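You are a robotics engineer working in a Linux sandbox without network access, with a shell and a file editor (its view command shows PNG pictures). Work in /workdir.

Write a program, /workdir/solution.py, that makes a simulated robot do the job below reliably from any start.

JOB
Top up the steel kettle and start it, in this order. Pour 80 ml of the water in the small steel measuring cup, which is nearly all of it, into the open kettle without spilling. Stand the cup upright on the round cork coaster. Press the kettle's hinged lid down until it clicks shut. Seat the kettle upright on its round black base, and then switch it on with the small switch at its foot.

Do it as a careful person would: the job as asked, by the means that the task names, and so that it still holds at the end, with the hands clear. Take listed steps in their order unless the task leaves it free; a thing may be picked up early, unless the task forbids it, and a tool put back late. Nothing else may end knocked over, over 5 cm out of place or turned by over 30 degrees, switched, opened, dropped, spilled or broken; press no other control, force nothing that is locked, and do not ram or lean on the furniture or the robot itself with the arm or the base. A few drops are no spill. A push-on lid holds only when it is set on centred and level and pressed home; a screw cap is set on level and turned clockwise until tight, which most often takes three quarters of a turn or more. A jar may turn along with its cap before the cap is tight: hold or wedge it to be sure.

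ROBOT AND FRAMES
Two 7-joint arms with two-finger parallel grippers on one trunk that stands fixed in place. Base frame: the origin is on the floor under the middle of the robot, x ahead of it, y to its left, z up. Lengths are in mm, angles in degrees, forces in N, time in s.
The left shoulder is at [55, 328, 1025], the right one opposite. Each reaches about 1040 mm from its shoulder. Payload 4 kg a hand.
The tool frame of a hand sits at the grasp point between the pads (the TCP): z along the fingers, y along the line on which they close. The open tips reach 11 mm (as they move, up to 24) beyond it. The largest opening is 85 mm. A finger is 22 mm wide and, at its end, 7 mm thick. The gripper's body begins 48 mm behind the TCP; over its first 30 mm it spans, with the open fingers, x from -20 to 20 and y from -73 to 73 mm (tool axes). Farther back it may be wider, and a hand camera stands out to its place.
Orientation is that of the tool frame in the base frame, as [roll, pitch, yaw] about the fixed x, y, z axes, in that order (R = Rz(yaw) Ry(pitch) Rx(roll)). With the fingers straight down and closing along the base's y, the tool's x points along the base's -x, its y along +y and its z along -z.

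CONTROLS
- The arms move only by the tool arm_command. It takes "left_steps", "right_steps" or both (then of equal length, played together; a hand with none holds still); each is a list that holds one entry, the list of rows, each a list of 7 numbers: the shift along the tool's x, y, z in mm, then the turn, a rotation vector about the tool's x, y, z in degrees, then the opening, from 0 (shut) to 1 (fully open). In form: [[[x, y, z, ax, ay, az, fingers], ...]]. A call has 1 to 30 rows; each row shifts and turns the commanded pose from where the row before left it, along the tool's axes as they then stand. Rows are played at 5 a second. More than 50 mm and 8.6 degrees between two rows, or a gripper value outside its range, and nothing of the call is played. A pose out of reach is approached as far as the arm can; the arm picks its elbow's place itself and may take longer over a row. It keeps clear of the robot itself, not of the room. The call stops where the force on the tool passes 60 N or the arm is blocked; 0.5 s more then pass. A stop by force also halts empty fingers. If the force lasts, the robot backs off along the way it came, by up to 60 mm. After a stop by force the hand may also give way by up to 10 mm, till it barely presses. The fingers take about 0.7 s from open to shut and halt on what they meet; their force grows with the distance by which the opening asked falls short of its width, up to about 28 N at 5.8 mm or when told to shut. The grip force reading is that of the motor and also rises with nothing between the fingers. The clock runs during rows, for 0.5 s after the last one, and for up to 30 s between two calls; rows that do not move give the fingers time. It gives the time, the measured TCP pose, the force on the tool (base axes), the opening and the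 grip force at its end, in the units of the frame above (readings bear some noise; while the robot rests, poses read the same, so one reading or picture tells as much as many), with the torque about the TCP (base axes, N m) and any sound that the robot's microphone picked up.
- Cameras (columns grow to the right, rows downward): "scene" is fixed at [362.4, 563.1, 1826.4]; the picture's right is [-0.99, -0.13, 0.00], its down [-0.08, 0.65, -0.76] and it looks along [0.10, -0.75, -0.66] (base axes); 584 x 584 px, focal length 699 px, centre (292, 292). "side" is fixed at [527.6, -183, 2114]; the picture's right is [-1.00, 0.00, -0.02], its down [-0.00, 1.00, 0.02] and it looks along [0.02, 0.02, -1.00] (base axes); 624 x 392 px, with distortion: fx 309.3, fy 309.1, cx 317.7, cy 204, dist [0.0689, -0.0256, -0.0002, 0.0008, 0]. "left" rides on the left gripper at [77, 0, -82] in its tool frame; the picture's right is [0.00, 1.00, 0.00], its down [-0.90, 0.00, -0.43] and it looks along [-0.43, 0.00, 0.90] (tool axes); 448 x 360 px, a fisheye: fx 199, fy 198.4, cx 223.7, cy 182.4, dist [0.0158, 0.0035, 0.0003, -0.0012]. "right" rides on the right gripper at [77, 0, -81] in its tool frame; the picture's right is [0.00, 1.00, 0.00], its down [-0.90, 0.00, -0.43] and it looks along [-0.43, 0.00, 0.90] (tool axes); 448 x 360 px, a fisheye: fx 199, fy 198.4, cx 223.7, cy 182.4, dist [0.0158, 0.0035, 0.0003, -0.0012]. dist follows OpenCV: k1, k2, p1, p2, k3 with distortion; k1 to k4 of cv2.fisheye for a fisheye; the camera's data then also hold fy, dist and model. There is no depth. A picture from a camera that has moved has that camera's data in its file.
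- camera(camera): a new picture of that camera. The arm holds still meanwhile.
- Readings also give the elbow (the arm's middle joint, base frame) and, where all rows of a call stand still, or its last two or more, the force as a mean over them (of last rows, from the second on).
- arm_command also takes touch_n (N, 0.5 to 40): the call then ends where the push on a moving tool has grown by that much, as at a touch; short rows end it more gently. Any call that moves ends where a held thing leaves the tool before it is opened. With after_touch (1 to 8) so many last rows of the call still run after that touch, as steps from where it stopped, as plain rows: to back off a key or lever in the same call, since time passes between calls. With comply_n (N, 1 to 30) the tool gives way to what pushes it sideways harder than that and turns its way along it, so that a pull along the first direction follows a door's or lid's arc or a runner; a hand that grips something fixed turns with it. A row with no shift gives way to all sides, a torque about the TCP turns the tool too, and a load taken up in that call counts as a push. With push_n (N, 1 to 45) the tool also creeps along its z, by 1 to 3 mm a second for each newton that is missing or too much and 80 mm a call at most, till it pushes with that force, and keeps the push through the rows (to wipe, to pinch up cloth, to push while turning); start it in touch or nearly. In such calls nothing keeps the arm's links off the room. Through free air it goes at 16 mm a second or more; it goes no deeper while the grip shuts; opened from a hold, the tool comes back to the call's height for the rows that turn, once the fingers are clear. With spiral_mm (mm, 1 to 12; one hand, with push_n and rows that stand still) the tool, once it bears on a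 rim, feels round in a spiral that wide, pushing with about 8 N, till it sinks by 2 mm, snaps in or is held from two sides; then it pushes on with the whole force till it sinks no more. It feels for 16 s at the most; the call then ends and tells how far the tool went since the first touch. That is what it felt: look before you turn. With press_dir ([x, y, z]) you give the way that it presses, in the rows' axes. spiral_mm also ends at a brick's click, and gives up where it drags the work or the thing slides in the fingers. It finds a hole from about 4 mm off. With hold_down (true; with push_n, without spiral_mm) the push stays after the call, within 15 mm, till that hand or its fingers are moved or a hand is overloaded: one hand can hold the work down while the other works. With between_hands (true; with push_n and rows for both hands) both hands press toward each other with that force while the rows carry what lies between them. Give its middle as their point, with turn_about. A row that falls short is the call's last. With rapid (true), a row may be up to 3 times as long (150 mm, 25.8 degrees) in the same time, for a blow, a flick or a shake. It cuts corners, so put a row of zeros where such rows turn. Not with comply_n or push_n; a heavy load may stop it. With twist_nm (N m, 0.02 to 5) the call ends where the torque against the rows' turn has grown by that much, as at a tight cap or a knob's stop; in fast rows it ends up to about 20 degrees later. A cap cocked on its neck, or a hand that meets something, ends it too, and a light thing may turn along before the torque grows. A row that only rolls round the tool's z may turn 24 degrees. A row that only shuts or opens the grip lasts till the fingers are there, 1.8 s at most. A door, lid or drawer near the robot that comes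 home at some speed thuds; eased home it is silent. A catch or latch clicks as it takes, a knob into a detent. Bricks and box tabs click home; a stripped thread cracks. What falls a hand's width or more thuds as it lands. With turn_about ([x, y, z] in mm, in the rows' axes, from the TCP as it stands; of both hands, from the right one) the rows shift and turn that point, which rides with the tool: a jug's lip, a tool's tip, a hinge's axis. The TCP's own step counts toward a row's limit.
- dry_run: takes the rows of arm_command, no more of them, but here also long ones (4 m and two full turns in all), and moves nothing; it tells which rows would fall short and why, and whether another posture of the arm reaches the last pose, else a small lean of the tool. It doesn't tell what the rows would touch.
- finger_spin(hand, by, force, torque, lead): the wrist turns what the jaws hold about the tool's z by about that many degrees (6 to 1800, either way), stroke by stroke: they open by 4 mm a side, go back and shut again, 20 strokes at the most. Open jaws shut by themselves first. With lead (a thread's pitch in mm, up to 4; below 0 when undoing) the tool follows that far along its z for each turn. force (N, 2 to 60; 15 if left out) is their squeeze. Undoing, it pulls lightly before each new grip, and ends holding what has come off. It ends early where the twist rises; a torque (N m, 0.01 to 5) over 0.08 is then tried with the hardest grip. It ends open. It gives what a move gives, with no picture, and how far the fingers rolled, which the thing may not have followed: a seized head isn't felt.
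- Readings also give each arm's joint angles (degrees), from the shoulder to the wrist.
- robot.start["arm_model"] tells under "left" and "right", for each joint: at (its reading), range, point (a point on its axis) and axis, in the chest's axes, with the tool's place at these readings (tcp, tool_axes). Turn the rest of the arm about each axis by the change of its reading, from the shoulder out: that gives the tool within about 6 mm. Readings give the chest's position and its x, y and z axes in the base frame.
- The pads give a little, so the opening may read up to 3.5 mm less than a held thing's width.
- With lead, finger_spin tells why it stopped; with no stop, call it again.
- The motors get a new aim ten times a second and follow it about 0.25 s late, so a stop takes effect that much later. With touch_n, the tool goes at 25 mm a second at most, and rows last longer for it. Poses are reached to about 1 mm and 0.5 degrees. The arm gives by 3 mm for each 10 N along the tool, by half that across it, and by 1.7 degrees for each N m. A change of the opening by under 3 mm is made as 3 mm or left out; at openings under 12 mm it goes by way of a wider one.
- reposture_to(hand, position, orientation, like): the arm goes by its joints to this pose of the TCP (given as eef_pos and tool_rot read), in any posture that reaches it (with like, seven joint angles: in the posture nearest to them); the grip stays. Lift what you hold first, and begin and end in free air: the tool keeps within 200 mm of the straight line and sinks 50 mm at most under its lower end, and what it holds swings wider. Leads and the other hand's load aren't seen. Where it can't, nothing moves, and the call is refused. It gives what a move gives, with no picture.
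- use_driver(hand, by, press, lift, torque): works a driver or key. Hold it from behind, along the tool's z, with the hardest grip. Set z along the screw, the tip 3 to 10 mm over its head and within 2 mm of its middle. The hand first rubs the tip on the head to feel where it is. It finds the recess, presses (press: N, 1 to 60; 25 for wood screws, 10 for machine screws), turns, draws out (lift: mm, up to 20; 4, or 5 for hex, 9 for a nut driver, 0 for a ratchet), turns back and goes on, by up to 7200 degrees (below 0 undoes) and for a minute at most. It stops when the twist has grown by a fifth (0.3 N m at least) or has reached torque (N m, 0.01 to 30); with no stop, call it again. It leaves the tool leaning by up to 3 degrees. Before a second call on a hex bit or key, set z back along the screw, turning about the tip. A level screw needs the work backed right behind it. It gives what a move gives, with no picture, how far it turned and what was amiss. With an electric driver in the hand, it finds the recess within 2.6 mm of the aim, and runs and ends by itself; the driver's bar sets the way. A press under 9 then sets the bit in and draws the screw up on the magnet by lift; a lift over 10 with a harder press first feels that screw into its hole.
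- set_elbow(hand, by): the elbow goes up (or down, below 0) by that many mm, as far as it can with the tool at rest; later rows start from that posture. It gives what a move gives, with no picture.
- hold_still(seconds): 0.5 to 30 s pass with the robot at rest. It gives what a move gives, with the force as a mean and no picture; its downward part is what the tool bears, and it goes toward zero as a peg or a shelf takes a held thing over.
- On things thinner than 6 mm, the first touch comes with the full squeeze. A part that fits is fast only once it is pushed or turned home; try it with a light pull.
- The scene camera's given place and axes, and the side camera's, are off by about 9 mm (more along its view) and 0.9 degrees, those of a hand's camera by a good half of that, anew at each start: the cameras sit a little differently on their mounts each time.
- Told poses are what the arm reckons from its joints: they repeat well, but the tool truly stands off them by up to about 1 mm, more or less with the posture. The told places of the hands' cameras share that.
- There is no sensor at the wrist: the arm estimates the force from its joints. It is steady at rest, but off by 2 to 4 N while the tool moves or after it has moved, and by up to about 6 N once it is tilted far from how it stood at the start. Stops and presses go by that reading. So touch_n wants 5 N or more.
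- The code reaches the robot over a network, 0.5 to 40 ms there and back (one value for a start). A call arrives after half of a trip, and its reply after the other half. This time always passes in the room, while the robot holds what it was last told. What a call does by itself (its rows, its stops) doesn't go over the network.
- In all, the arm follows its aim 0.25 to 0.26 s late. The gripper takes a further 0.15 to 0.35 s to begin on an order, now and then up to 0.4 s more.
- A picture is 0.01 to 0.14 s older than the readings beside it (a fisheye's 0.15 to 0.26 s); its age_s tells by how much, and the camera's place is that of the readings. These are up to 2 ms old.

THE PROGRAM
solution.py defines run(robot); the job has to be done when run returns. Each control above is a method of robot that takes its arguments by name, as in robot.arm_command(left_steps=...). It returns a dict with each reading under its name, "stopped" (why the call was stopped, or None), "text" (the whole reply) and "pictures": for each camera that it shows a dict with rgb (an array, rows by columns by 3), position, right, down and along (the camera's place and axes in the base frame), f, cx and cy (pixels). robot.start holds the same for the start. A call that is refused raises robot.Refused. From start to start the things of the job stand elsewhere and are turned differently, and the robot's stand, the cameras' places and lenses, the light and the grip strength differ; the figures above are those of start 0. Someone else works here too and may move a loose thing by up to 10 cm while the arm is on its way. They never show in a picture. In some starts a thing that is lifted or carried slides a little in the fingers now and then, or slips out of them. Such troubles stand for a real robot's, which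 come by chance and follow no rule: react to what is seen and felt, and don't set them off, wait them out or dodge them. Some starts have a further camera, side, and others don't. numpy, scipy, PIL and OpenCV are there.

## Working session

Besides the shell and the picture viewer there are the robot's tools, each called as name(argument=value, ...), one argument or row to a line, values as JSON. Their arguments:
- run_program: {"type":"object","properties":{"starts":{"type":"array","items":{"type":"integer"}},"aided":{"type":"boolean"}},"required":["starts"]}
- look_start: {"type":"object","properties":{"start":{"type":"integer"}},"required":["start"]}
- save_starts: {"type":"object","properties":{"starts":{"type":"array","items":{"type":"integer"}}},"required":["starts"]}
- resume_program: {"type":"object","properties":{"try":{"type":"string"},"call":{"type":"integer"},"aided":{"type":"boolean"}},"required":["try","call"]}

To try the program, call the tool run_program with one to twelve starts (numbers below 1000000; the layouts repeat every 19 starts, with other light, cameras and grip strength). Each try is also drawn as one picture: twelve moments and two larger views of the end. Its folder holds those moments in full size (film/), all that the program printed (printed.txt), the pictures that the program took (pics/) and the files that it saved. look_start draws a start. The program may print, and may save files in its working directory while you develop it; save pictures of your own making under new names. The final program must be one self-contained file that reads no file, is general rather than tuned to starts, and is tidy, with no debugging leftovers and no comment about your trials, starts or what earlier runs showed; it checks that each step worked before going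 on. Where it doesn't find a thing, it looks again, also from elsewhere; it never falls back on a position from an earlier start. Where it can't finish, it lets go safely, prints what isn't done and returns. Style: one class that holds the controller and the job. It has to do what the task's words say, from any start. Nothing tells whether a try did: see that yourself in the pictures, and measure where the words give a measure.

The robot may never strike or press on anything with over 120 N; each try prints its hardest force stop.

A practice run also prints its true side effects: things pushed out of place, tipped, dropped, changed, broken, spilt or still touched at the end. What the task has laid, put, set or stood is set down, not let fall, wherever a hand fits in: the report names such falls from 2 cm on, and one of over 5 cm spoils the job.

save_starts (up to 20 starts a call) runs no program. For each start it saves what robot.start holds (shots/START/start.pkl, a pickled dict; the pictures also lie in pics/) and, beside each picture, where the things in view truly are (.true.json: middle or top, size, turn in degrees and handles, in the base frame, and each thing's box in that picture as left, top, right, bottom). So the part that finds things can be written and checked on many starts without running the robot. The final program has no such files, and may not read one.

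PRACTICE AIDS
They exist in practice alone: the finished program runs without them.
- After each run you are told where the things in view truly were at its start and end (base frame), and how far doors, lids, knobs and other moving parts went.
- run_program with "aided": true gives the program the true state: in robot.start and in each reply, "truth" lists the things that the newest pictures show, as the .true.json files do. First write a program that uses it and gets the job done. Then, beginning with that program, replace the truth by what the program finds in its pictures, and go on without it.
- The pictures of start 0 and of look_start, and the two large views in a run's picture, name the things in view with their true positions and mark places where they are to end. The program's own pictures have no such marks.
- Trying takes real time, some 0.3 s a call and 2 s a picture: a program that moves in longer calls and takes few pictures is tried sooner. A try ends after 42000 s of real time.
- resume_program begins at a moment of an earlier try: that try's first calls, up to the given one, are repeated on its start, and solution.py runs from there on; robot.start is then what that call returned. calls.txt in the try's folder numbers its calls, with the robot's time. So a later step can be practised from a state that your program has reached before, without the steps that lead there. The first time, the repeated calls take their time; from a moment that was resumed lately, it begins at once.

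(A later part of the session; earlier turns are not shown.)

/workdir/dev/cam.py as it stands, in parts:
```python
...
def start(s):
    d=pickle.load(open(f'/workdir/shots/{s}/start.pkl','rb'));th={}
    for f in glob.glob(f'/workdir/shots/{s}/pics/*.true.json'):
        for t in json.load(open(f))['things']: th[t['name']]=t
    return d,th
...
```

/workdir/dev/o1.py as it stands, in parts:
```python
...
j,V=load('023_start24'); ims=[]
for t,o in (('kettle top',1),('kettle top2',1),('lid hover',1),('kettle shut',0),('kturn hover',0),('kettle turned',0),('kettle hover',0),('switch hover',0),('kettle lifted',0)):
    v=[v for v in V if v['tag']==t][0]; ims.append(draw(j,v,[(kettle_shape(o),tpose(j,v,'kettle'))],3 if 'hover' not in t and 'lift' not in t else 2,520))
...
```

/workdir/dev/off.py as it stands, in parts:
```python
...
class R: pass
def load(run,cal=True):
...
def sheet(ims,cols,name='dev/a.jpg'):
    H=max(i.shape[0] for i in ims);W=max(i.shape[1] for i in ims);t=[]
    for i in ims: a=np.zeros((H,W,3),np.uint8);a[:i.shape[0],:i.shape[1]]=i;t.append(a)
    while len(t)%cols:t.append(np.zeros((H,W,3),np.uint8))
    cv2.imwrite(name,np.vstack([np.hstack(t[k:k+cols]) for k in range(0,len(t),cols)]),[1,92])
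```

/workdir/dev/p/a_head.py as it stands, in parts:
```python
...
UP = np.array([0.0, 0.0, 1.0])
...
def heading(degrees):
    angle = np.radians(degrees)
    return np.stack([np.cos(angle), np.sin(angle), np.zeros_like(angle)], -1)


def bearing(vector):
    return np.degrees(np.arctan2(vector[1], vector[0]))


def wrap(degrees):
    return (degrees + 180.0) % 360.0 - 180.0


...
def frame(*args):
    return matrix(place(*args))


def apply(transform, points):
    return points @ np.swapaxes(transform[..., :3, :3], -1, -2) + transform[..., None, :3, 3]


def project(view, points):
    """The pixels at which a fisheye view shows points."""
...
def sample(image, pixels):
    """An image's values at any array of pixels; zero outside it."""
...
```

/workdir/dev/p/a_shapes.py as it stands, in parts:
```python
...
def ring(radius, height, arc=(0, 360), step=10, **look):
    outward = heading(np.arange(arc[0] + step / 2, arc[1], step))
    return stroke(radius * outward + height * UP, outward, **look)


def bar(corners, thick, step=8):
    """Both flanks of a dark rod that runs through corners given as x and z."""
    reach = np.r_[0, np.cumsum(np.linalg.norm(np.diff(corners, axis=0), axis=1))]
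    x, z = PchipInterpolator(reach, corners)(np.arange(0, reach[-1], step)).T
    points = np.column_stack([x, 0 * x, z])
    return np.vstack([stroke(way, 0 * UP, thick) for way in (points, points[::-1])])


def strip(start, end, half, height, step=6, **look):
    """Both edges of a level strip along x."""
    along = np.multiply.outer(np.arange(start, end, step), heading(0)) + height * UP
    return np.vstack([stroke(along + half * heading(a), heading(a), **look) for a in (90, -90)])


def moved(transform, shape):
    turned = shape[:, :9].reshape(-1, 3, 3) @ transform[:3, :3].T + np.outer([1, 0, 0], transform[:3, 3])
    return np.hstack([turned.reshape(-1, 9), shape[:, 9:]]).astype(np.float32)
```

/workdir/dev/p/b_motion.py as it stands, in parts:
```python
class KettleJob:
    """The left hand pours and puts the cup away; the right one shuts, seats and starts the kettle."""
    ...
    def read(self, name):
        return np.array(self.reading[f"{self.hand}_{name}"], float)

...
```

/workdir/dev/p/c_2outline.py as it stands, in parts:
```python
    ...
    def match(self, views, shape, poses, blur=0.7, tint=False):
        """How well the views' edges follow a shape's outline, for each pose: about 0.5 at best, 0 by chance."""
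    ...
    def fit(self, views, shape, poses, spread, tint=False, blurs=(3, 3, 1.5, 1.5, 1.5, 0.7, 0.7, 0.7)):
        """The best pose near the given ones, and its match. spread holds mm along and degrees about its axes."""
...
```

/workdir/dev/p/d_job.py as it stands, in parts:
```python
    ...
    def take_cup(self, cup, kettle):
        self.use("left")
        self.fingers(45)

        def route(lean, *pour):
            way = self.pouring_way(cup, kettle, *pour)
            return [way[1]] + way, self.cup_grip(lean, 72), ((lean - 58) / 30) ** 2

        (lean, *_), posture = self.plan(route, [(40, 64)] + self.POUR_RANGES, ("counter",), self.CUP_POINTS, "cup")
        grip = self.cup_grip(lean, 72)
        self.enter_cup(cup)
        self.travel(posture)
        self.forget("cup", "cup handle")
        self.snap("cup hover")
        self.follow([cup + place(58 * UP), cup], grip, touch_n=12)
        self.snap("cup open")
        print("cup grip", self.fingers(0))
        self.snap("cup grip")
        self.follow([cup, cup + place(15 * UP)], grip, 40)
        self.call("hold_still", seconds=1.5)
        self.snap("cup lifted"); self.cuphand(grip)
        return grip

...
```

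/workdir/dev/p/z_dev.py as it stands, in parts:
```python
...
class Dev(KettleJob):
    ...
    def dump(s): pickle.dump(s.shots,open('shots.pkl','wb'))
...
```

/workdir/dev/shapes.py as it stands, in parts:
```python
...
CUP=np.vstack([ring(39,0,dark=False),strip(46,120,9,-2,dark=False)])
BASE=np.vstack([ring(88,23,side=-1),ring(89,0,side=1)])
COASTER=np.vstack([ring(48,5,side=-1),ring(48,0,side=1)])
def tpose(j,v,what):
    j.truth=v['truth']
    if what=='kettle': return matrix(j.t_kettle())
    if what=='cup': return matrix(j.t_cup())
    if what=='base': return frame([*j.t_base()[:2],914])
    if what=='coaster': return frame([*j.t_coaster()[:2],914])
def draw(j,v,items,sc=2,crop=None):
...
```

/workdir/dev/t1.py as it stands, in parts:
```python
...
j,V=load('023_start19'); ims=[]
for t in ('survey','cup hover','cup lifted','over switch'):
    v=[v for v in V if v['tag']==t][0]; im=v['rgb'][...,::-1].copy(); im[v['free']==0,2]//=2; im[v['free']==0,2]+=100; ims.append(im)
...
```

View /workdir/dev/a.jpg

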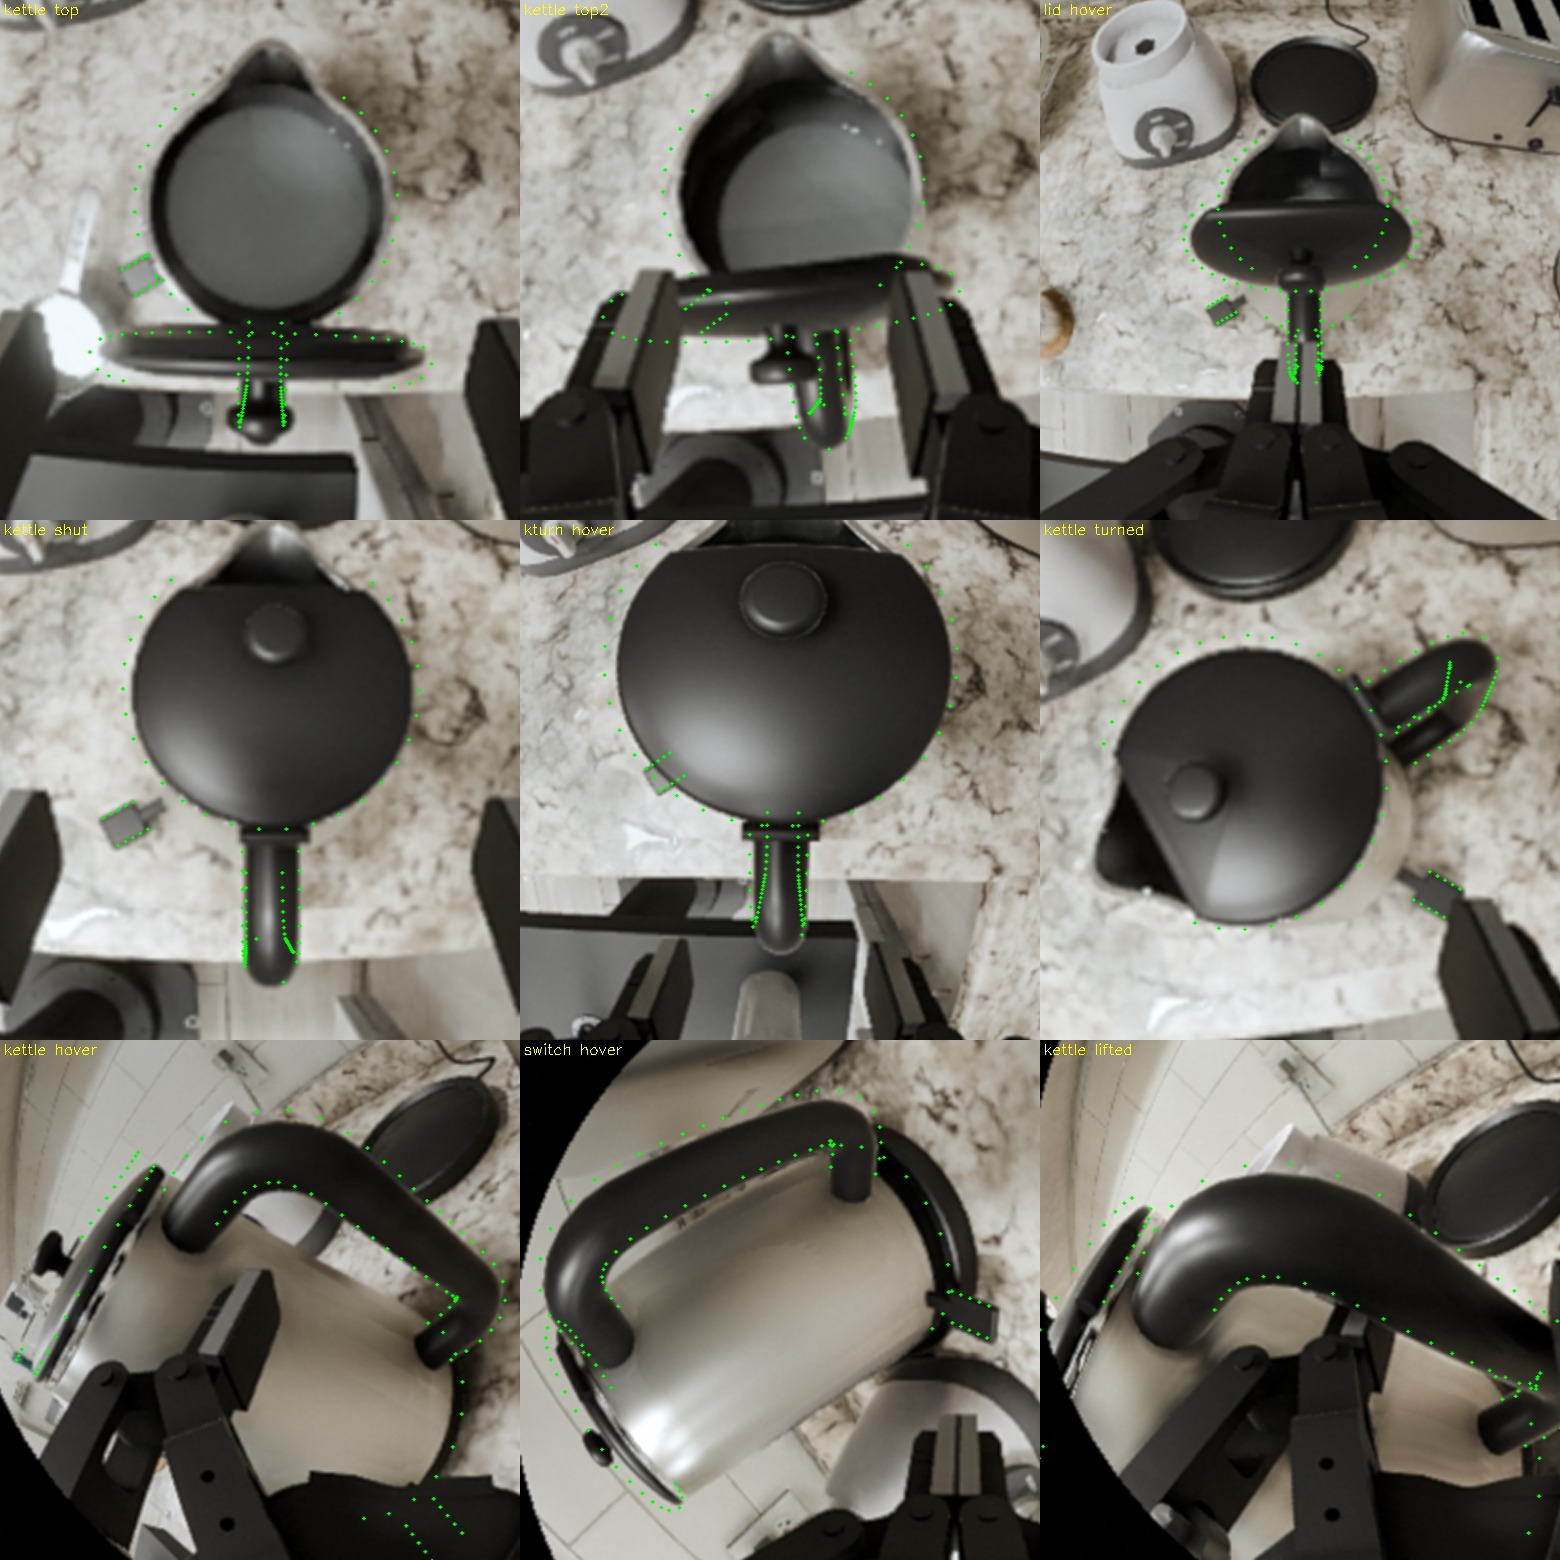

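```bash
cd /workdir; cat > dev/data.py <<'EOF'
exec(open('/workdir/dev/off.py').read()); exec(open('/workdir/dev/shapes.py').read())
def alldata(runs):
    out=[]
    for r in runs:
        f='/workdir/dev/cache_%s.pkl'%r
        if not os.path.exists(f):
            j,V=load(r); pickle.dump(V,open(f,'wb'))
        out+=pickle.load(open(f,'rb'))
    return out
r_=R(); r_.start=start(0)[0]; j=Dev(r_)
def lid_of(v):
    t=v['truth']
    for n in t:
        if 'lid' in n and 'kettle' in n: return t[n]
def cem(f,x0,sd,it=25,n=60,el=10,seed=0):
    rng=np.random.default_rng(seed); x=np.array(x0,float); sd=np.array(sd,float)*np.ones(len(x))
    for i in range(it):
        X=x+rng.normal(size=(n,len(x)))*sd; s=np.array([f(k) for k in X]); E=X[np.argsort(-s)[:el]]
        sd=0.7*sd+0.3*np.sqrt(((E-x)**2).mean(0)); x=E.mean(0)
    return x,f(x)
EOF
cat > dev/o2.py <<'EOF'
exec(open('/workdir/dev/data.py').read())
V=alldata(['023_start2','023_start19','023_start24','023_start32'])
v=V[10]; print(v['truth'].keys()); print(v['truth']['kettle']); print(lid_of(v)); print([v['truth'][k] for k in v['truth'] if 'blender' in k or 'base' in k])
def sc(vs,shape,what): return np.mean([j.match([v],shape,tpose(j,v,what)[None],1.0)[0] for v in vs])
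shut=[v for v in V if v['tag'] in('kettle shut','kturn hover','kettle turned','kettle hover','seated','switch hover','retreated','kturned') and 'kettle' in v['seen']]
opn=[v for v in V if (v['tag'] in('kettle top','kettle top2','lid hover') or v['tag']=='survey' and v['cam' if 0 else 'hand']=='right') and 'kettle' in v['seen']]
side=[v for v in V if v['tag'] in('kettle hover','kettle open','switch hover','over switch','retreated','kettle turned','kettle shut','cup top','seated') and 'kettle' in v['seen']]
print(len(shut),len(opn),len(side))
H0=np.array([(95,179),(111,171),(121,153),(124,113),(125,72),(118,50),(100,39)],float)
def hs(x): return bar(np.vstack([(70,x[14]),x[:14].reshape(-1,2),(84,x[15])]),x[16])
x,s=cem(lambda x:sc(side,hs(x),'kettle'),[*H0.ravel(),178,36,11],1.5,25); print('handle',x.round(1),s)
def ls(x,o): return moved(frame((x[0],0,x[1]),0,x[5]*o,0)@frame((-x[0],0,0)),ring(x[2],x[3],(-130,130),thick=x[4]))
x,s=cem(lambda x:sc(shut,ls(x,0),'kettle')+sc(opn,ls(x,1),'kettle'),[62,199,54,2,4,82],1.5,25); print('lid',x.round(1),s)
x,s=cem(lambda x:sc(opn,np.vstack([ring(x[0],x[1],(40,140)),ring(x[0],x[1],(220,320))]),'kettle'),[58,196],[1.5,1],12,30,6); print('mouth',x.round(1),s)
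x,s=cem(lambda x:sc(opn+side,ring(x[0],x[1],side=1),'kettle'),[77,0],[1.5,1],12,30,6); print('foot',x.round(1),s)
x,s=cem(lambda x:sc(opn+shut,moved(frame(0*UP,x[0]),strip(100,125,x[1],x[2])),'kettle'),[-60,11,24],[1,1,1],12,30,6); print('switch',x.round(1),s)
EOF
time python dev/o2.py
```

```text
dict_keys(['measuring cup', 'kettle', 'cork coaster', 'kettle lid', 'kettle base', 'kettle switch', 'knotted salt sachet', 'broccoli floret', 'blender base dial', 'coffee maker brew button', 'coffee carafe', 'blender base'])
{'name': 'kettle', 'centre': [511.0, -257.0, 1012.0], 'size': [219.0, 156.0, 196.0], 'yaw': -176.0, 'tilt': 0, 'foot_top_z': [914.0, 1110.0], 'handles': [[417.0, -263.0, 1027.0]]}
{'name': 'kettle lid', 'centre': [489.0, -259.0, 1170.0], 'handles': [[468.0, -260.0, 1190.0]], 'moves': 'turns', 'axis': [0.06, -1.0, 0.0], 'pivot': [481.0, -259.0, 1113.0], 'now': 81.9, 'shut_open': [0.0, 82.0]}
[{'name': 'kettle base', 'top': [791.0, -366.0, 931.0], 'size': [20.0, 20.0], 'yaw': 180.0}, {'name': 'blender base dial', 'centre': [667.0, -182.0, 984.0], 'handles': [[659.0, -184.0, 986.0]], 'moves': 'turns', 'axis': [0.95, 0.17, -0.28], 'pivot': [676.0, -181.0, 981.0], 'now': 0.0, 'shut_open': [0.0, 140.0]}, {'name': 'blender base', 'centre': [765.0, -165.0, 996.0], 'size': [192.0, 192.0, 165.0], 'yaw': -80.0, 'tilt': 0, 'foot_top_z': [914.0, 1079.0]}]
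24 22 26
handle [ 94.2 178.9 111.9 170.9 121.5 152.5 124.7 113.8 125.8  71.4 116.8  50.9  99.2  42.8 178.2  38.1  11.1] 0.33332542
lid [ 60.  196.9  56.1  -0.2   3.5  84.5] 0.7703637
mouth [ 55.3 195.1] 0.44073045
foot [87.3  6.3] 0.06513392
switch [-59.5  13.3  22.2] 0.42223647
real	0m35.313s
user	0m35.868s
sys	0m0.504s
```

```bash
cd /workdir; cat >> dev/shapes.py <<'EOF'
HANDLE=bar([(70,178),(94,179),(112,171),(121.5,152),(124.7,114),(125.8,71),(117,51),(99,43),(84,38)],11)
def kettle_shape(open_):
    lid=moved(frame((60,0,197),0,84.5*open_,0)@frame((-60,0,0)),ring(56,0,(-140,140),thick=3.5))
    parts=[HANDLE,lid,moved(frame(0*UP,-60),strip(100,125,13,22,step=5))]
    if open_: parts+=[ring(55.3,195,(40,140)),ring(55.3,195,(220,320))]
    return np.vstack(parts)
_tp=tpose
def tpose(j,v,what):
    if what=='blender': b=v['truth']['blender base']; return frame([*b['centre'][:2],914],b['yaw'])
    return _tp(j,v,what)
EOF
cat > dev/o3.py <<'EOF'
exec(open('/workdir/dev/data.py').read())
V=alldata(['023_start2','023_start19','023_start24','023_start32'])
def sc(vs,shape,what,**k): return np.mean([j.match([v],shape,tpose(j,v,what)[None],1.0,**k)[0] for v in vs])
cup=[v for v in V if v['tag'] in('cup top','turn hover','cup close','cup hover','left on coaster','turned') and 'measuring cup' in v['seen']]
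for r in np.arange(36,41.1,0.5): print('rim',r,round(sc(cup,ring(r,0,dark=False),'cup'),3),round(sc(cup,ring(r,0),'cup'),3))
for r in np.arange(6,11.1,0.5): print('handle',r,round(sc(cup,strip(50,118,r,-2,dark=False),'cup'),3),round(sc(cup,strip(50,118,r,-2),'cup'),3))
base=[v for v in V if (v['tag'] in('base','kettle top','kettle top2','kettle shut','kettle turned')) and 'kettle base' in v['seen']]
x,s=cem(lambda x:sc(base,np.vstack([ring(x[0],x[1],side=-1),ring(x[2],x[3],side=1)]),'base'),[88,23,89,0],1.5,15,30,6); print('base',x.round(1),s)
co=[v for v in V if (v['tag'] in('survey','by coaster','kettle top','turn hover')) and 'cork coaster' in v['seen']]
x,s=cem(lambda x:sc(co,ring(x[0],x[1]),'coaster',tint=True),[48,4],1.5,15,30,6); print('coaster',x.round(1),s)
bl=[v for v in V if (v['tag'] in('survey','base','kettle top','kettle top2','kettle shut','kettle turned','seated')) and 'blender base' in v['seen']]
for r in np.arange(40,66,2): print('blender',r,round(sc(bl,ring(r,165,dark=False),'blender'),3),round(sc(bl,ring(r,165),'blender'),3))
j_,W=None,[v for v in V if v['run']=='023_start24']; ims=[]
for t,s,w in (('cup top',CUP,'cup'),('turn hover',CUP,'cup'),('cup hover',CUP,'cup'),('base',BASE,'base'),('base',ring(55,165),'blender'),('by coaster',COASTER,'coaster')):
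    v=[v for v in W if v['tag']==t][0]; ims.append(draw(j,v,[(s,tpose(j,v,w))],3 if 'hover' not in t and 'lift' not in t else 2.5,520))
sheet(ims,3)
EOF
time python dev/o3.py
```

```text
rim 36.0 0.118 0.108
rim 36.5 0.137 0.127
rim 37.0 0.153 0.143
rim 37.5 0.168 0.155
rim 38.0 0.18 0.163
rim 38.5 0.189 0.166
rim 39.0 0.195 0.164
rim 39.5 0.197 0.155
rim 40.0 0.192 0.142
rim 40.5 0.183 0.125
rim 41.0 0.171 0.106
handle 6.0 0.09 0.049
handle 6.5 0.104 0.056
handle 7.0 0.111 0.058
handle 7.5 0.11 0.053
handle 8.0 0.106 0.041
handle 8.5 0.1 0.029
handle 9.0 0.093 0.021
handle 9.5 0.086 0.021
handle 10.0 0.077 0.028
handle 10.5 0.064 0.039
handle 11.0 0.05 0.047
base [91.  18.5 87.8 -3.8] 0.45967317
coaster [48.2  0.9] 0.4043058
blender 40 0.03 0.139
blender 42 0.045 0.153
blender 44 0.063 0.168
blender 46 0.087 0.18
blender 48 0.124 0.187
blender 50 0.176 0.17
blender 52 0.226 0.085
blender 54 0.267 -0.089
blender 56 0.304 -0.295
blender 58 0.3 -0.403
blender 60 0.231 -0.378
blender 62 0.138 -0.274
blender 64 0.065 -0.162
real	0m5.808s
user	0m5.652s
sys	0m0.327s
```

View /workdir/dev/a.jpg

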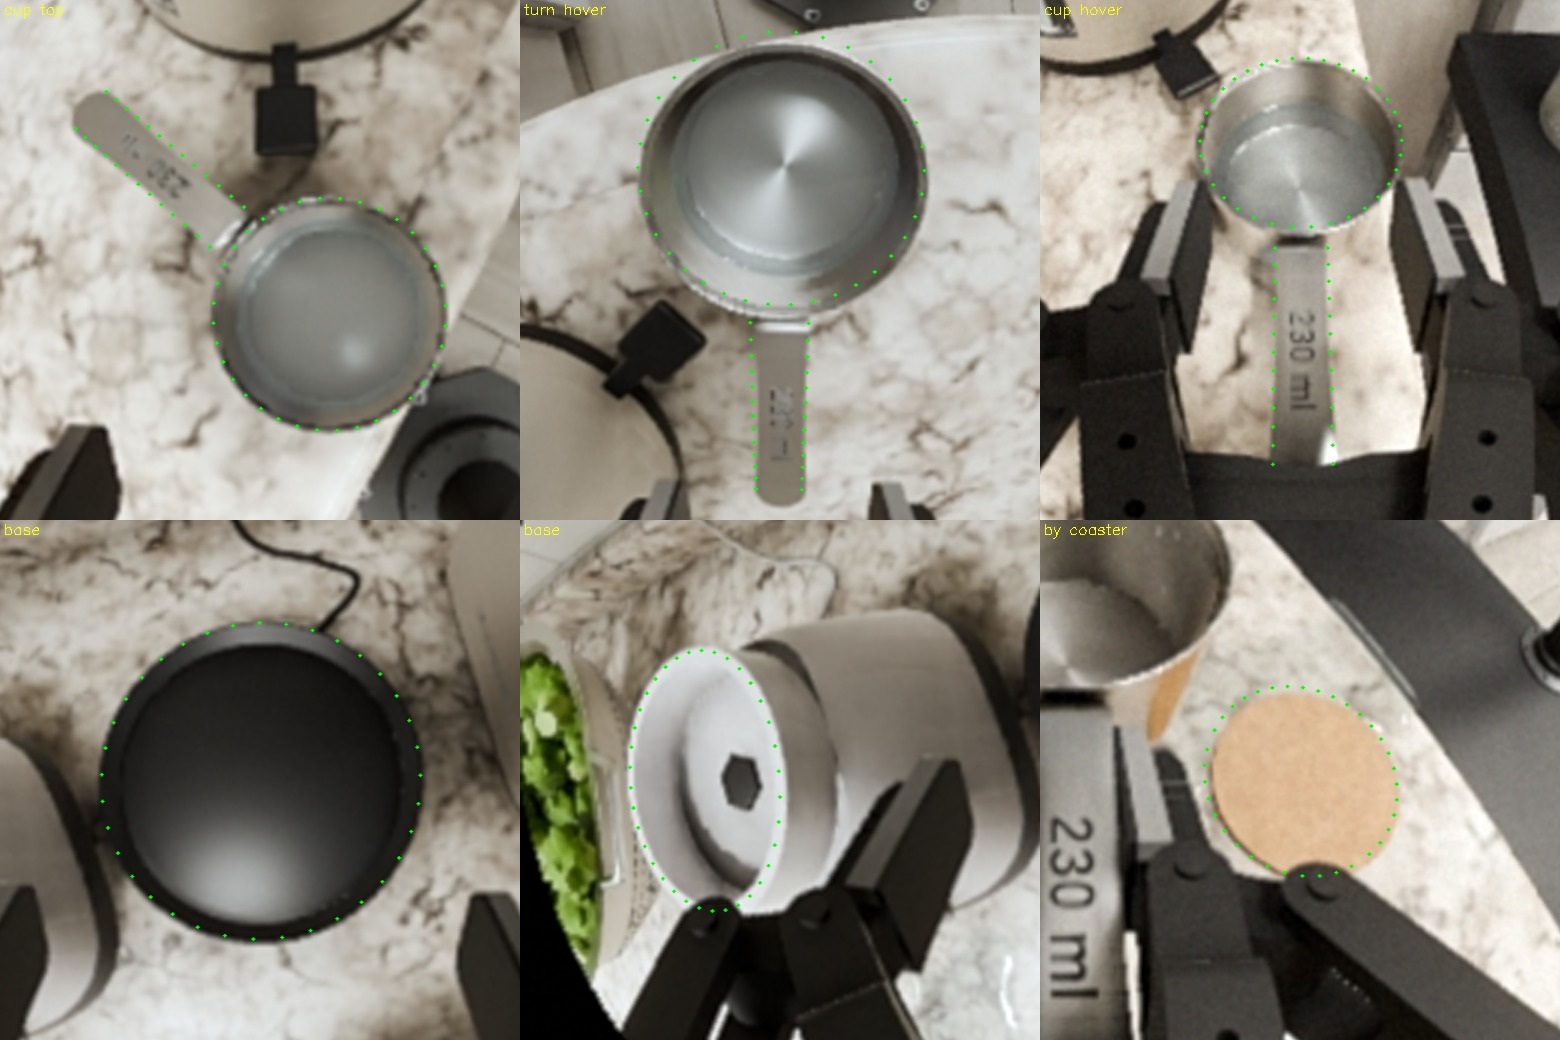

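```bash
cd /workdir; cat >> dev/p/c_2outline.py <<'EOF'
    def search(self, views, name, low, high):
        """Looks for a thing that stands anywhere between two corners; gives its pose and match."""
        shape, circle, height = self.SHAPES[name]
        tint = name == "coaster"
        step = np.sqrt(np.prod(np.subtract(high, low)) / 9000)
        grid = np.meshgrid(*(np.arange(a, b, step) for a, b in zip(low, high)), self.COUNTER + height)
        spots = np.stack(grid, -1)[:, :, 0]
        scores = self.match(views, circle, frame(spots.reshape(-1, 3)), 3, tint).reshape(spots.shape[:2])
        peaks = scores >= cv2.dilate(scores, np.ones((5, 5)))
        spots = spots[peaks][np.argsort(-scores[peaks])[:30]]
        poses = frame(spots[:, None], np.arange(0, 360, 8.0))
        scores = self.match(views, shape, poses.reshape(-1, 4, 4), 3, tint).reshape(len(spots), -1)
        fits = [self.fit(views, shape, poses[i, np.argsort(-scores[i])[:6]], (6, 6, 0, 0, 0, 5), tint)
                for i in np.argsort(-scores.max(1))[:4]]
        self.fits_debug = fits
        return max(fits, key=lambda found: found[1])

EOF
cat >> dev/shapes.py <<'EOF'
CUP=np.vstack([ring(39,0,dark=False),strip(48,120,8,-2,dark=False)])
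BASE=np.vstack([ring(90,20,side=-1),ring(89,0,side=1)])
COASTER=ring(48,2)
BLENDER=np.vstack([ring(57,165,dark=False),ring(49,165)])
KettleJob.SHAPES={'open kettle':(kettle_shape(1),ring(55.3,195,step=15),0),'kettle':(kettle_shape(0),ring(59,197,step=15),0),'cup':(CUP,ring(39,0,step=15,dark=False),52),'base':(BASE,BASE[::2],0),'coaster':(COASTER,COASTER,0),'blender':(BLENDER,BLENDER[::2],0)}
def err(P,T): return np.r_[P[:3,3]-T[:3,3],wrap(bearing(P[:3,0])-bearing(T[:3,0]))].round(1)
EOF
cat > dev/o4.py <<'EOF'
exec(open('/workdir/dev/data.py').read())
for run in sys.argv[1:]:
    V=[v for v in alldata([run]) if v['tag']=='survey']; print(run,len(V))
    for name in ('open kettle','cup','base','coaster','blender'):
        T=tpose(j,V[-1],name.split()[-1]); t=time.time()
        P,s=j.search(V,name,(320,-650),(980,500))
        others=[round(float(f[1]),2) for f in j.fits_debug if np.linalg.norm(f[0][:2,3]-T[:2,3])>15]
        print('  %-12s'%name,err(P,T),'score %.2f'%s,'truth %.2f'%j.match(V,j.SHAPES[name][0],T[None],0.7,name=='coaster')[0],others,'%.1fs'%(time.time()-t))
EOF
time python dev/o4.py 023_start2 023_start19 023_start24 023_start32 009_start1 010_start0 020_start11 020_start14
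```

```text
023_start2 6
  open kettle  [-0.6 -1.2  0.  -0.8] score 0.50 truth 0.49 [0.12, 0.11, 0.13] 1.1s
  cup          [-0.9  0.6  0.  -0.4] score 0.27 truth 0.26 [0.13, 0.14, 0.13] 0.7s
  base         [-1.9 -0.8  0.  99.4] score 0.33 truth 0.32 [0.12, 0.11, 0.1] 0.8s
  coaster      [  -1.3   -0.3    0.  -133.1] score 0.46 truth 0.45 [0.12, 0.11, 0.11] 0.7sTraceback (most recent call last):
  File "/workdir/dev/o4.py", line 5, in <module>
    T=tpose(j,V[-1],name.split()[-1]); t=time.time()
  File "<string>", line 34, in tpose
KeyError: 'blender base'

real	0m3.695s
user	0m3.812s
sys	0m0.116s
```

```bash
cd /workdir; python - <<'EOF'
s=open('dev/shapes.py').read()
s=s.replace("b=v['truth']['blender base']; return frame([*b['centre'][:2],914],b['yaw'])","return frame([*(np.array(v['truth']['blender base dial']['centre'][:2])+(98,17)),914])")
open('dev/shapes.py','w').write(s)
EOF
time python dev/o4.py 023_start2 023_start19 023_start24 023_start32 009_start1 010_start0 020_start11 020_start14
```

```text
023_start2 6
  open kettle  [-0.6 -1.2  0.  -0.8] score 0.50 truth 0.49 [0.12, 0.11, 0.13] 1.0s
  cup          [-0.9  0.6  0.  -0.4] score 0.27 truth 0.26 [0.13, 0.14, 0.13] 0.6s
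  base         [-1.9 -0.8  0.  99.4] score 0.33 truth 0.32 [0.12, 0.11, 0.1] 0.8s
  coaster      [  -1.3   -0.3    0.  -133.1] score 0.46 truth 0.45 [0.12, 0.11, 0.11] 0.6s
  blender      [ 46.8 314.5   0.  136.3] score 0.14 truth 0.20 [0.14, 0.1, 0.09, 0.09] 0.8s
023_start19 6
  open kettle  [0.  0.1 0.  0.4] score 0.41 truth 0.41 [0.1, 0.09, 0.09] 1.0s
  cup          [ 1.4 -0.7  0.  -0.1] score 0.30 truth 0.29 [0.13, 0.11, 0.12] 0.6s
  base         [  2.   -0.1   0.  105.4] score 0.31 truth 0.30 [0.13, 0.1, 0.13] 0.8s
  coaster      [  0.   -0.3   0.  116.8] score 0.49 truth 0.49 [0.12, 0.13, 0.13] 0.6s
  blender      [ 48.4 326.    0.  -82.7] score 0.19 truth 0.25 [0.19, 0.1, 0.11, 0.1] 0.8s
023_start24 6
  open kettle  [-0.5  0.9  0.   0.2] score 0.41 truth 0.41 [0.11, 0.09, 0.09] 1.0s
  cup          [ 1.2 -0.4  0.  -0.3] score 0.22 truth 0.22 [0.13, 0.13, 0.12] 0.6s
  base         [ -0.6   0.    0.  -42.3] score 0.36 truth 0.36 [0.13, 0.13, 0.13] 0.7s
  coaster      [ 0.4 -0.1  0.  93.3] score 0.47 truth 0.47 [0.12, 0.12, 0.13] 0.6s
  blender      [ 52.5 322.7   0.  136. ] score 0.16 truth 0.24 [0.16, 0.1, 0.1, 0.09] 0.7s
023_start32 6
  open kettle  [0.  1.1 0.  1.2] score 0.44 truth 0.43 [0.09, 0.12, 0.08] 1.0s
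  cup          [ 0.5  0.1  0.  -0.1] score 0.30 truth 0.30 [0.14, 0.13, 0.12] 0.6s
  base         [  -2.6    0.1    0.  -102.6] score 0.36 truth 0.35 [0.14, 0.13, 0.18] 0.7s
  coaster      [ -0.2  -0.9   0.  -41.3] score 0.44 truth 0.43 [0.13, 0.09, 0.1] 0.6s
  blender      [ 42.4 310.5   0.  -66.5] score 0.16 truth 0.19 [0.16, 0.12, 0.09, 0.1] 0.8s
009_start1 0Traceback (most recent call last):
  File "/workdir/dev/o4.py", line 5, in <module>
    T=tpose(j,V[-1],name.split()[-1]); t=time.time()
              ~^^^^
IndexError: list index out of range

real	0m15.411s
user	0m15.550s
sys	0m0.268s
```

```bash
cd /workdir; cat > dev/o5.py <<'EOF'
exec(open('/workdir/dev/data.py').read())
V=alldata(['023_start2','023_start19','023_start24','023_start32']); ims=[]; print([ (v['run'],v['tag']) for v in V if v['run']=='023_start32'])
for v in V:
    if v['tag'] in ('cup lifted','cup hover','cup grip'):
        P,s=j.fit([v],CUP,tpose(j,v,'cup'),(3,3,2,1,2,1))
        # unwrap inner wall
        a=np.linspace(100,260,320); z=np.linspace(4,-58,248); r=38+ (z/52)*8
        pts=heading(a)[None]*r[:,None,None]+z[:,None,None]*UP
        im=sample(v['rgb'],project(v,apply(P,pts.reshape(-1,3)).reshape(248,320,3)))[...,::-1].copy()
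        for k in range(0,60,10): cv2.line(im,(0,16+4*k),(8,16+4*k),(0,255,0))
        cv2.putText(im,v['run'][4:]+' '+v['tag'],(3,14),0,0.5,(0,255,255),1); ims.append(im); print(v['run'],v['tag'],err(P,tpose(j,v,'cup')),round(s,2))
sheet(ims,3)
EOF
python dev/o5.py
```

```text
[('023_start32', 'survey'), ('023_start32', 'survey'), ('023_start32', 'survey'), ('023_start32', 'survey'), ('023_start32', 'survey'), ('023_start32', 'survey'), ('023_start32', 'kettle top'), ('023_start32', 'cup close'), ('023_start32', 'cup hover'), ('023_start32', 'cup open'), ('023_start32', 'cup grip'), ('023_start32', 'cup lifted'), ('023_start32', 'empty')]
023_start2 cup hover [-0.9  5.7  1.4  1.9] 0.27
023_start2 cup grip [-2.   6.6  0.6  1. ] 0.31
023_start2 cup lifted [-1.9  5.3  1.8  0.8] 0.36
023_start19 cup hover [-1.3  2.2  1.3  0.6] 0.24
023_start19 cup grip [-3.   2.8  0.5  1.1] 0.3
023_start19 cup lifted [-2.4  3.   1.8 -0.3] 0.33
023_start24 cup hover [ 1.4  1.1 -1.1  1.4] 0.24
023_start24 cup grip [ 0.1  0.5 -4.   1.4] 0.24
023_start24 cup lifted [0.4 2.4 2.7 2.2] 0.26
023_start32 cup hover [2.3 4.  3.  1.5] 0.3
023_start32 cup grip [2.1 5.  2.1 0.4] 0.32
023_start32 cup lifted [2.2 4.6 1.6 0.5] 0.35
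```

View /workdir/dev/a.jpg

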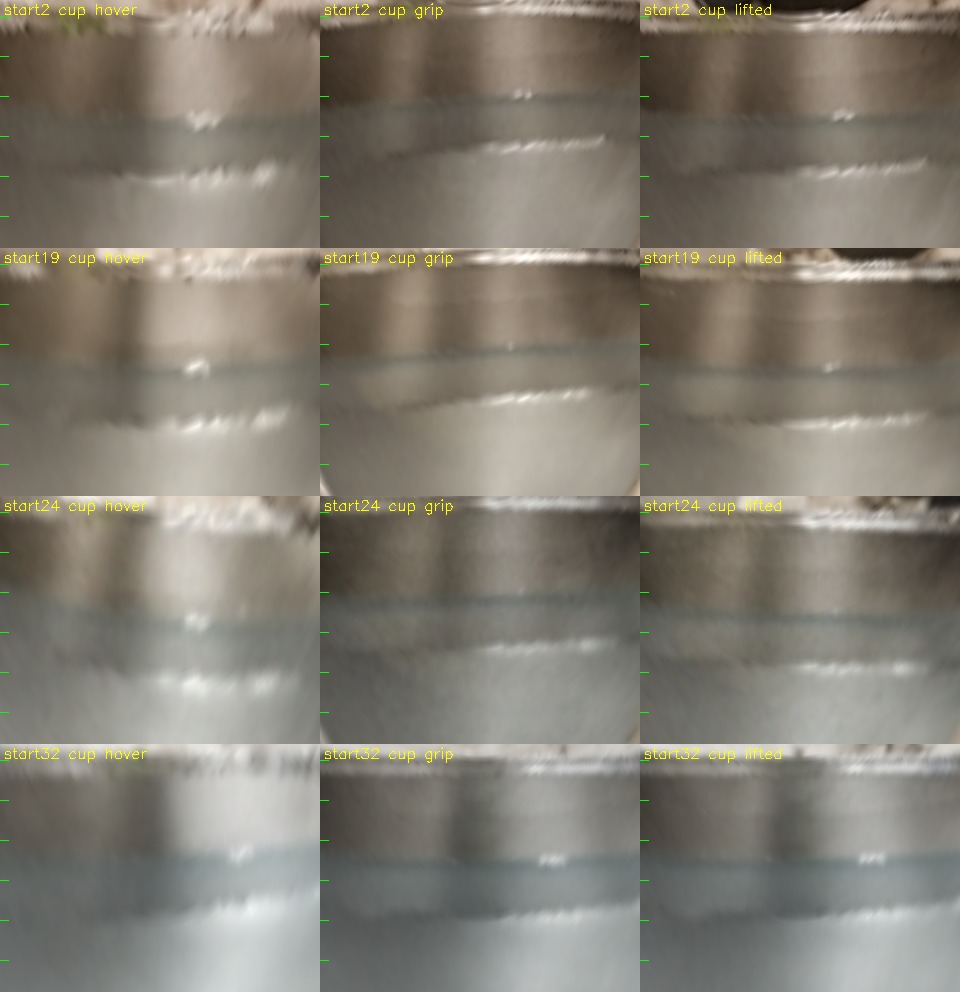

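```bash
cd /workdir; cat > dev/o6.py <<'EOF'
exec(open('/workdir/dev/data.py').read())
V=alldata(['023_start2','023_start19','023_start24','023_start32'])
rng=np.random.default_rng(1); ims=[]
for tags,name in ((('cup top','turn hover','turned','cup close','cup hover','cup open','left on coaster'),'cup'),(('kettle top','kettle top2','lid hover'),'open kettle'),(('kettle shut','kturn hover','kturned','kettle turned','kettle hover','kettle open','retreated','seated','switch hover'),'kettle'),(('base','kettle hover','kettle lifted'),'base'),(('by coaster','left on coaster'),'coaster')):
  for tag in tags:
    o=[]
    for v in V:
        if v['tag']==tag:
            T=tpose(j,v,name.split()[-1]); P,s=j.fit([v],j.SHAPES[name][0],T@frame((*rng.normal(0,4,2),0),rng.normal(0,3)),(6,6,0,0,0,4),name=='coaster')
            e=np.linalg.inv(T)@P; o.append('%s %5.1f %5.1f %5.1f (%.2f)'%(v['run'][9:],e[0,3],e[1,3],bearing(e[:3,0]),s))
    print('%-11s %-15s'%(name,tag),' | '.join(o))
for v in V:
    if v['tag'] in ('cup close','turn hover','turned','cup top'):
        P,s=j.fit([v],CUP[:36],tpose(j,v,'cup'),(3,3,3,0,0,0))
        a=np.linspace(0,360,200); z=np.arange(4,-50,-0.25); r=38+ (z/52)*8
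        pts=heading(a)[None]*r[:,None,None]+z[:,None,None]*UP
        im=sample(v['rgb'].astype(np.float32),project(v,apply(P,pts.reshape(-1,3)).reshape(len(z),200,3)))
        t=((im[...,2]+im[...,1]-2*im[...,0])/im.sum(-1)); p=np.median(t,1); g=np.gradient(cv2.GaussianBlur(p[:,None],None,3)[:,0]); k=np.argmax(np.where((z<-12)&(z>-36),g,-9))
        print(v['run'],v['tag'],'dz',(P[2,3]-966).round(1),'water',z[k],'slope %.4f'%g[k])
        im=np.uint8(im[...,::-1]); t8=cv2.cvtColor(np.uint8(np.clip(128+(t-np.median(t))*1200,0,255)),8); im=np.hstack([im,t8]); cv2.putText(im,v['run'][4:]+' '+v['tag'],(3,14),0,0.5,(0,255,255),1); ims.append(im)
sheet(ims,4)
EOF
python dev/o6.py
```

```text
cup         cup top         19   2.3  -2.0   1.3 (0.30) | 24   0.2   0.3   0.1 (0.34)
cup         turn hover      19   2.1  -4.2   2.4 (0.32) | 24   4.8   0.3   0.5 (0.38)
cup         turned          19  -8.5  -4.4   1.9 (0.20) | 24   2.9   0.9   9.5 (0.31)
cup         cup close       2   4.6   2.1  -3.0 (0.31) | 19   1.4   2.4  10.0 (0.25) | 24   1.2   0.8  -0.8 (0.28) | 32   2.9   1.7  -0.0 (0.30)
cup         cup hover       2   4.9   1.1   0.9 (0.24) | 19   2.4   2.4  -0.3 (0.21) | 24   1.7  -1.1   1.1 (0.22) | 32   2.0   2.0   0.5 (0.27)
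cup         cup open        2   5.6   1.7   0.1 (0.29) | 19   2.6   1.1   0.9 (0.28) | 24   2.2  -0.9   0.4 (0.23) | 32   4.0   1.4   0.5 (0.31)
cup         left on coaster 2   3.4   3.0  -0.6 (0.33) | 19  -0.6   3.4  -1.7 (0.25) | 24   0.1   0.5  -0.5 (0.28)
open kettle kettle top      2   2.9   1.7  -0.9 (0.41) | 19  -0.4   0.5   0.6 (0.28) | 24   0.3   0.1  -0.2 (0.41) | 32  -0.5  -0.9   0.8 (0.37)
open kettle kettle top2     2   0.2   1.7  -0.6 (0.48) | 19   0.7  -1.2   0.9 (0.41) | 24   2.2   0.6  -0.1 (0.43)
open kettle lid hover       2   1.3   2.2  -0.3 (0.45) | 19  -1.6  -0.1   0.7 (0.44) | 24   1.3  -0.4   0.6 (0.48)
kettle      kettle shut     2   3.6   1.6  -0.1 (0.51) | 19   0.6   0.7  -0.0 (0.56) | 24   1.9   0.4  -0.1 (0.54)
kettle      kturn hover     2   2.4   2.0   5.3 (0.41) | 19  -0.2   1.7   4.5 (0.33) | 24   2.4   1.2   4.4 (0.33)
kettle      kturned         2   0.4   0.9  -1.0 (0.43) | 19   1.3   2.1   0.1 (0.36) | 24   1.8   1.6   0.1 (0.39)
kettle      kettle turned   2  -0.3  -2.5   0.0 (0.52) | 19   1.4  -0.8   0.8 (0.49) | 24  -0.8  -1.5   0.4 (0.50)
kettle      kettle hover    2   2.0  -2.5  -1.6 (0.52) | 19   1.1   1.6  -0.8 (0.40) | 24   1.7 -12.8   3.4 (0.39)
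kettle      kettle open     2  -0.2  -9.4   2.6 (0.46) | 19   2.5  -2.2   0.1 (0.36) | 24   0.5  -4.2   1.9 (0.49)
kettle      retreated       2   2.4  -5.2   1.9 (0.31) | 19  -0.7  -1.8   1.9 (0.36) | 24  -2.2  -1.1   0.9 (0.36)
kettle      seated          2   3.4  -1.3   0.5 (0.52) | 19  -0.7   0.5   0.8 (0.58) | 24   0.7  -0.4  -0.4 (0.57)
kettle      switch hover    2   1.8  -6.2   1.2 (0.45) | 19  -0.6  -1.0   0.7 (0.39) | 24  -1.1  -1.4  -0.4 (0.47)
base        base            2  -2.7  -2.3  12.9 (0.53) | 19   1.8  -1.5   1.7 (0.45) | 24   0.8  -0.2   1.8 (0.50)
base        kettle hover    2  -4.8  -2.7  -0.4 (0.50) | 19   3.0  -0.3  -4.3 (0.45) | 24  -4.6  -1.1   4.9 (0.37)
base        kettle lifted   2  -6.0  -2.2   4.9 (0.44) | 19   1.6   2.3   4.9 (0.45) | 24   0.3   0.2   3.3 (0.46)
coaster     by coaster      2  -1.3   4.9  -2.2 (0.45) | 19  -2.0   4.3  -6.5 (0.43) | 24  -0.8   3.0  -3.0 (0.42)
coaster     left on coaster 2  -0.7   2.9   1.3 (0.15) | 19  -1.9   1.1  -9.2 (0.16) | 24   0.1   0.5  -7.9 (0.16)
023_start2 cup close dz 2.8 water -21.75 slope 0.0030
023_start19 cup top dz 3.3 water -19.25 slope 0.0021
023_start19 turn hover dz -3.9 water -21.0 slope 0.0033
023_start19 turned dz -9.8 water -18.75 slope 0.0040
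023_start19 cup close dz 2.7 water -20.75 slope 0.0020
023_start24 cup top dz 2.3 water -20.25 slope 0.0018
023_start24 turn hover dz 1.7 water -23.5 slope 0.0015
023_start24 turned dz 0.8 water -21.5 slope 0.0027
023_start24 cup close dz 4.4 water -21.0 slope 0.0020
023_start32 cup close dz 4.8 water -23.25 slope 0.0019
```

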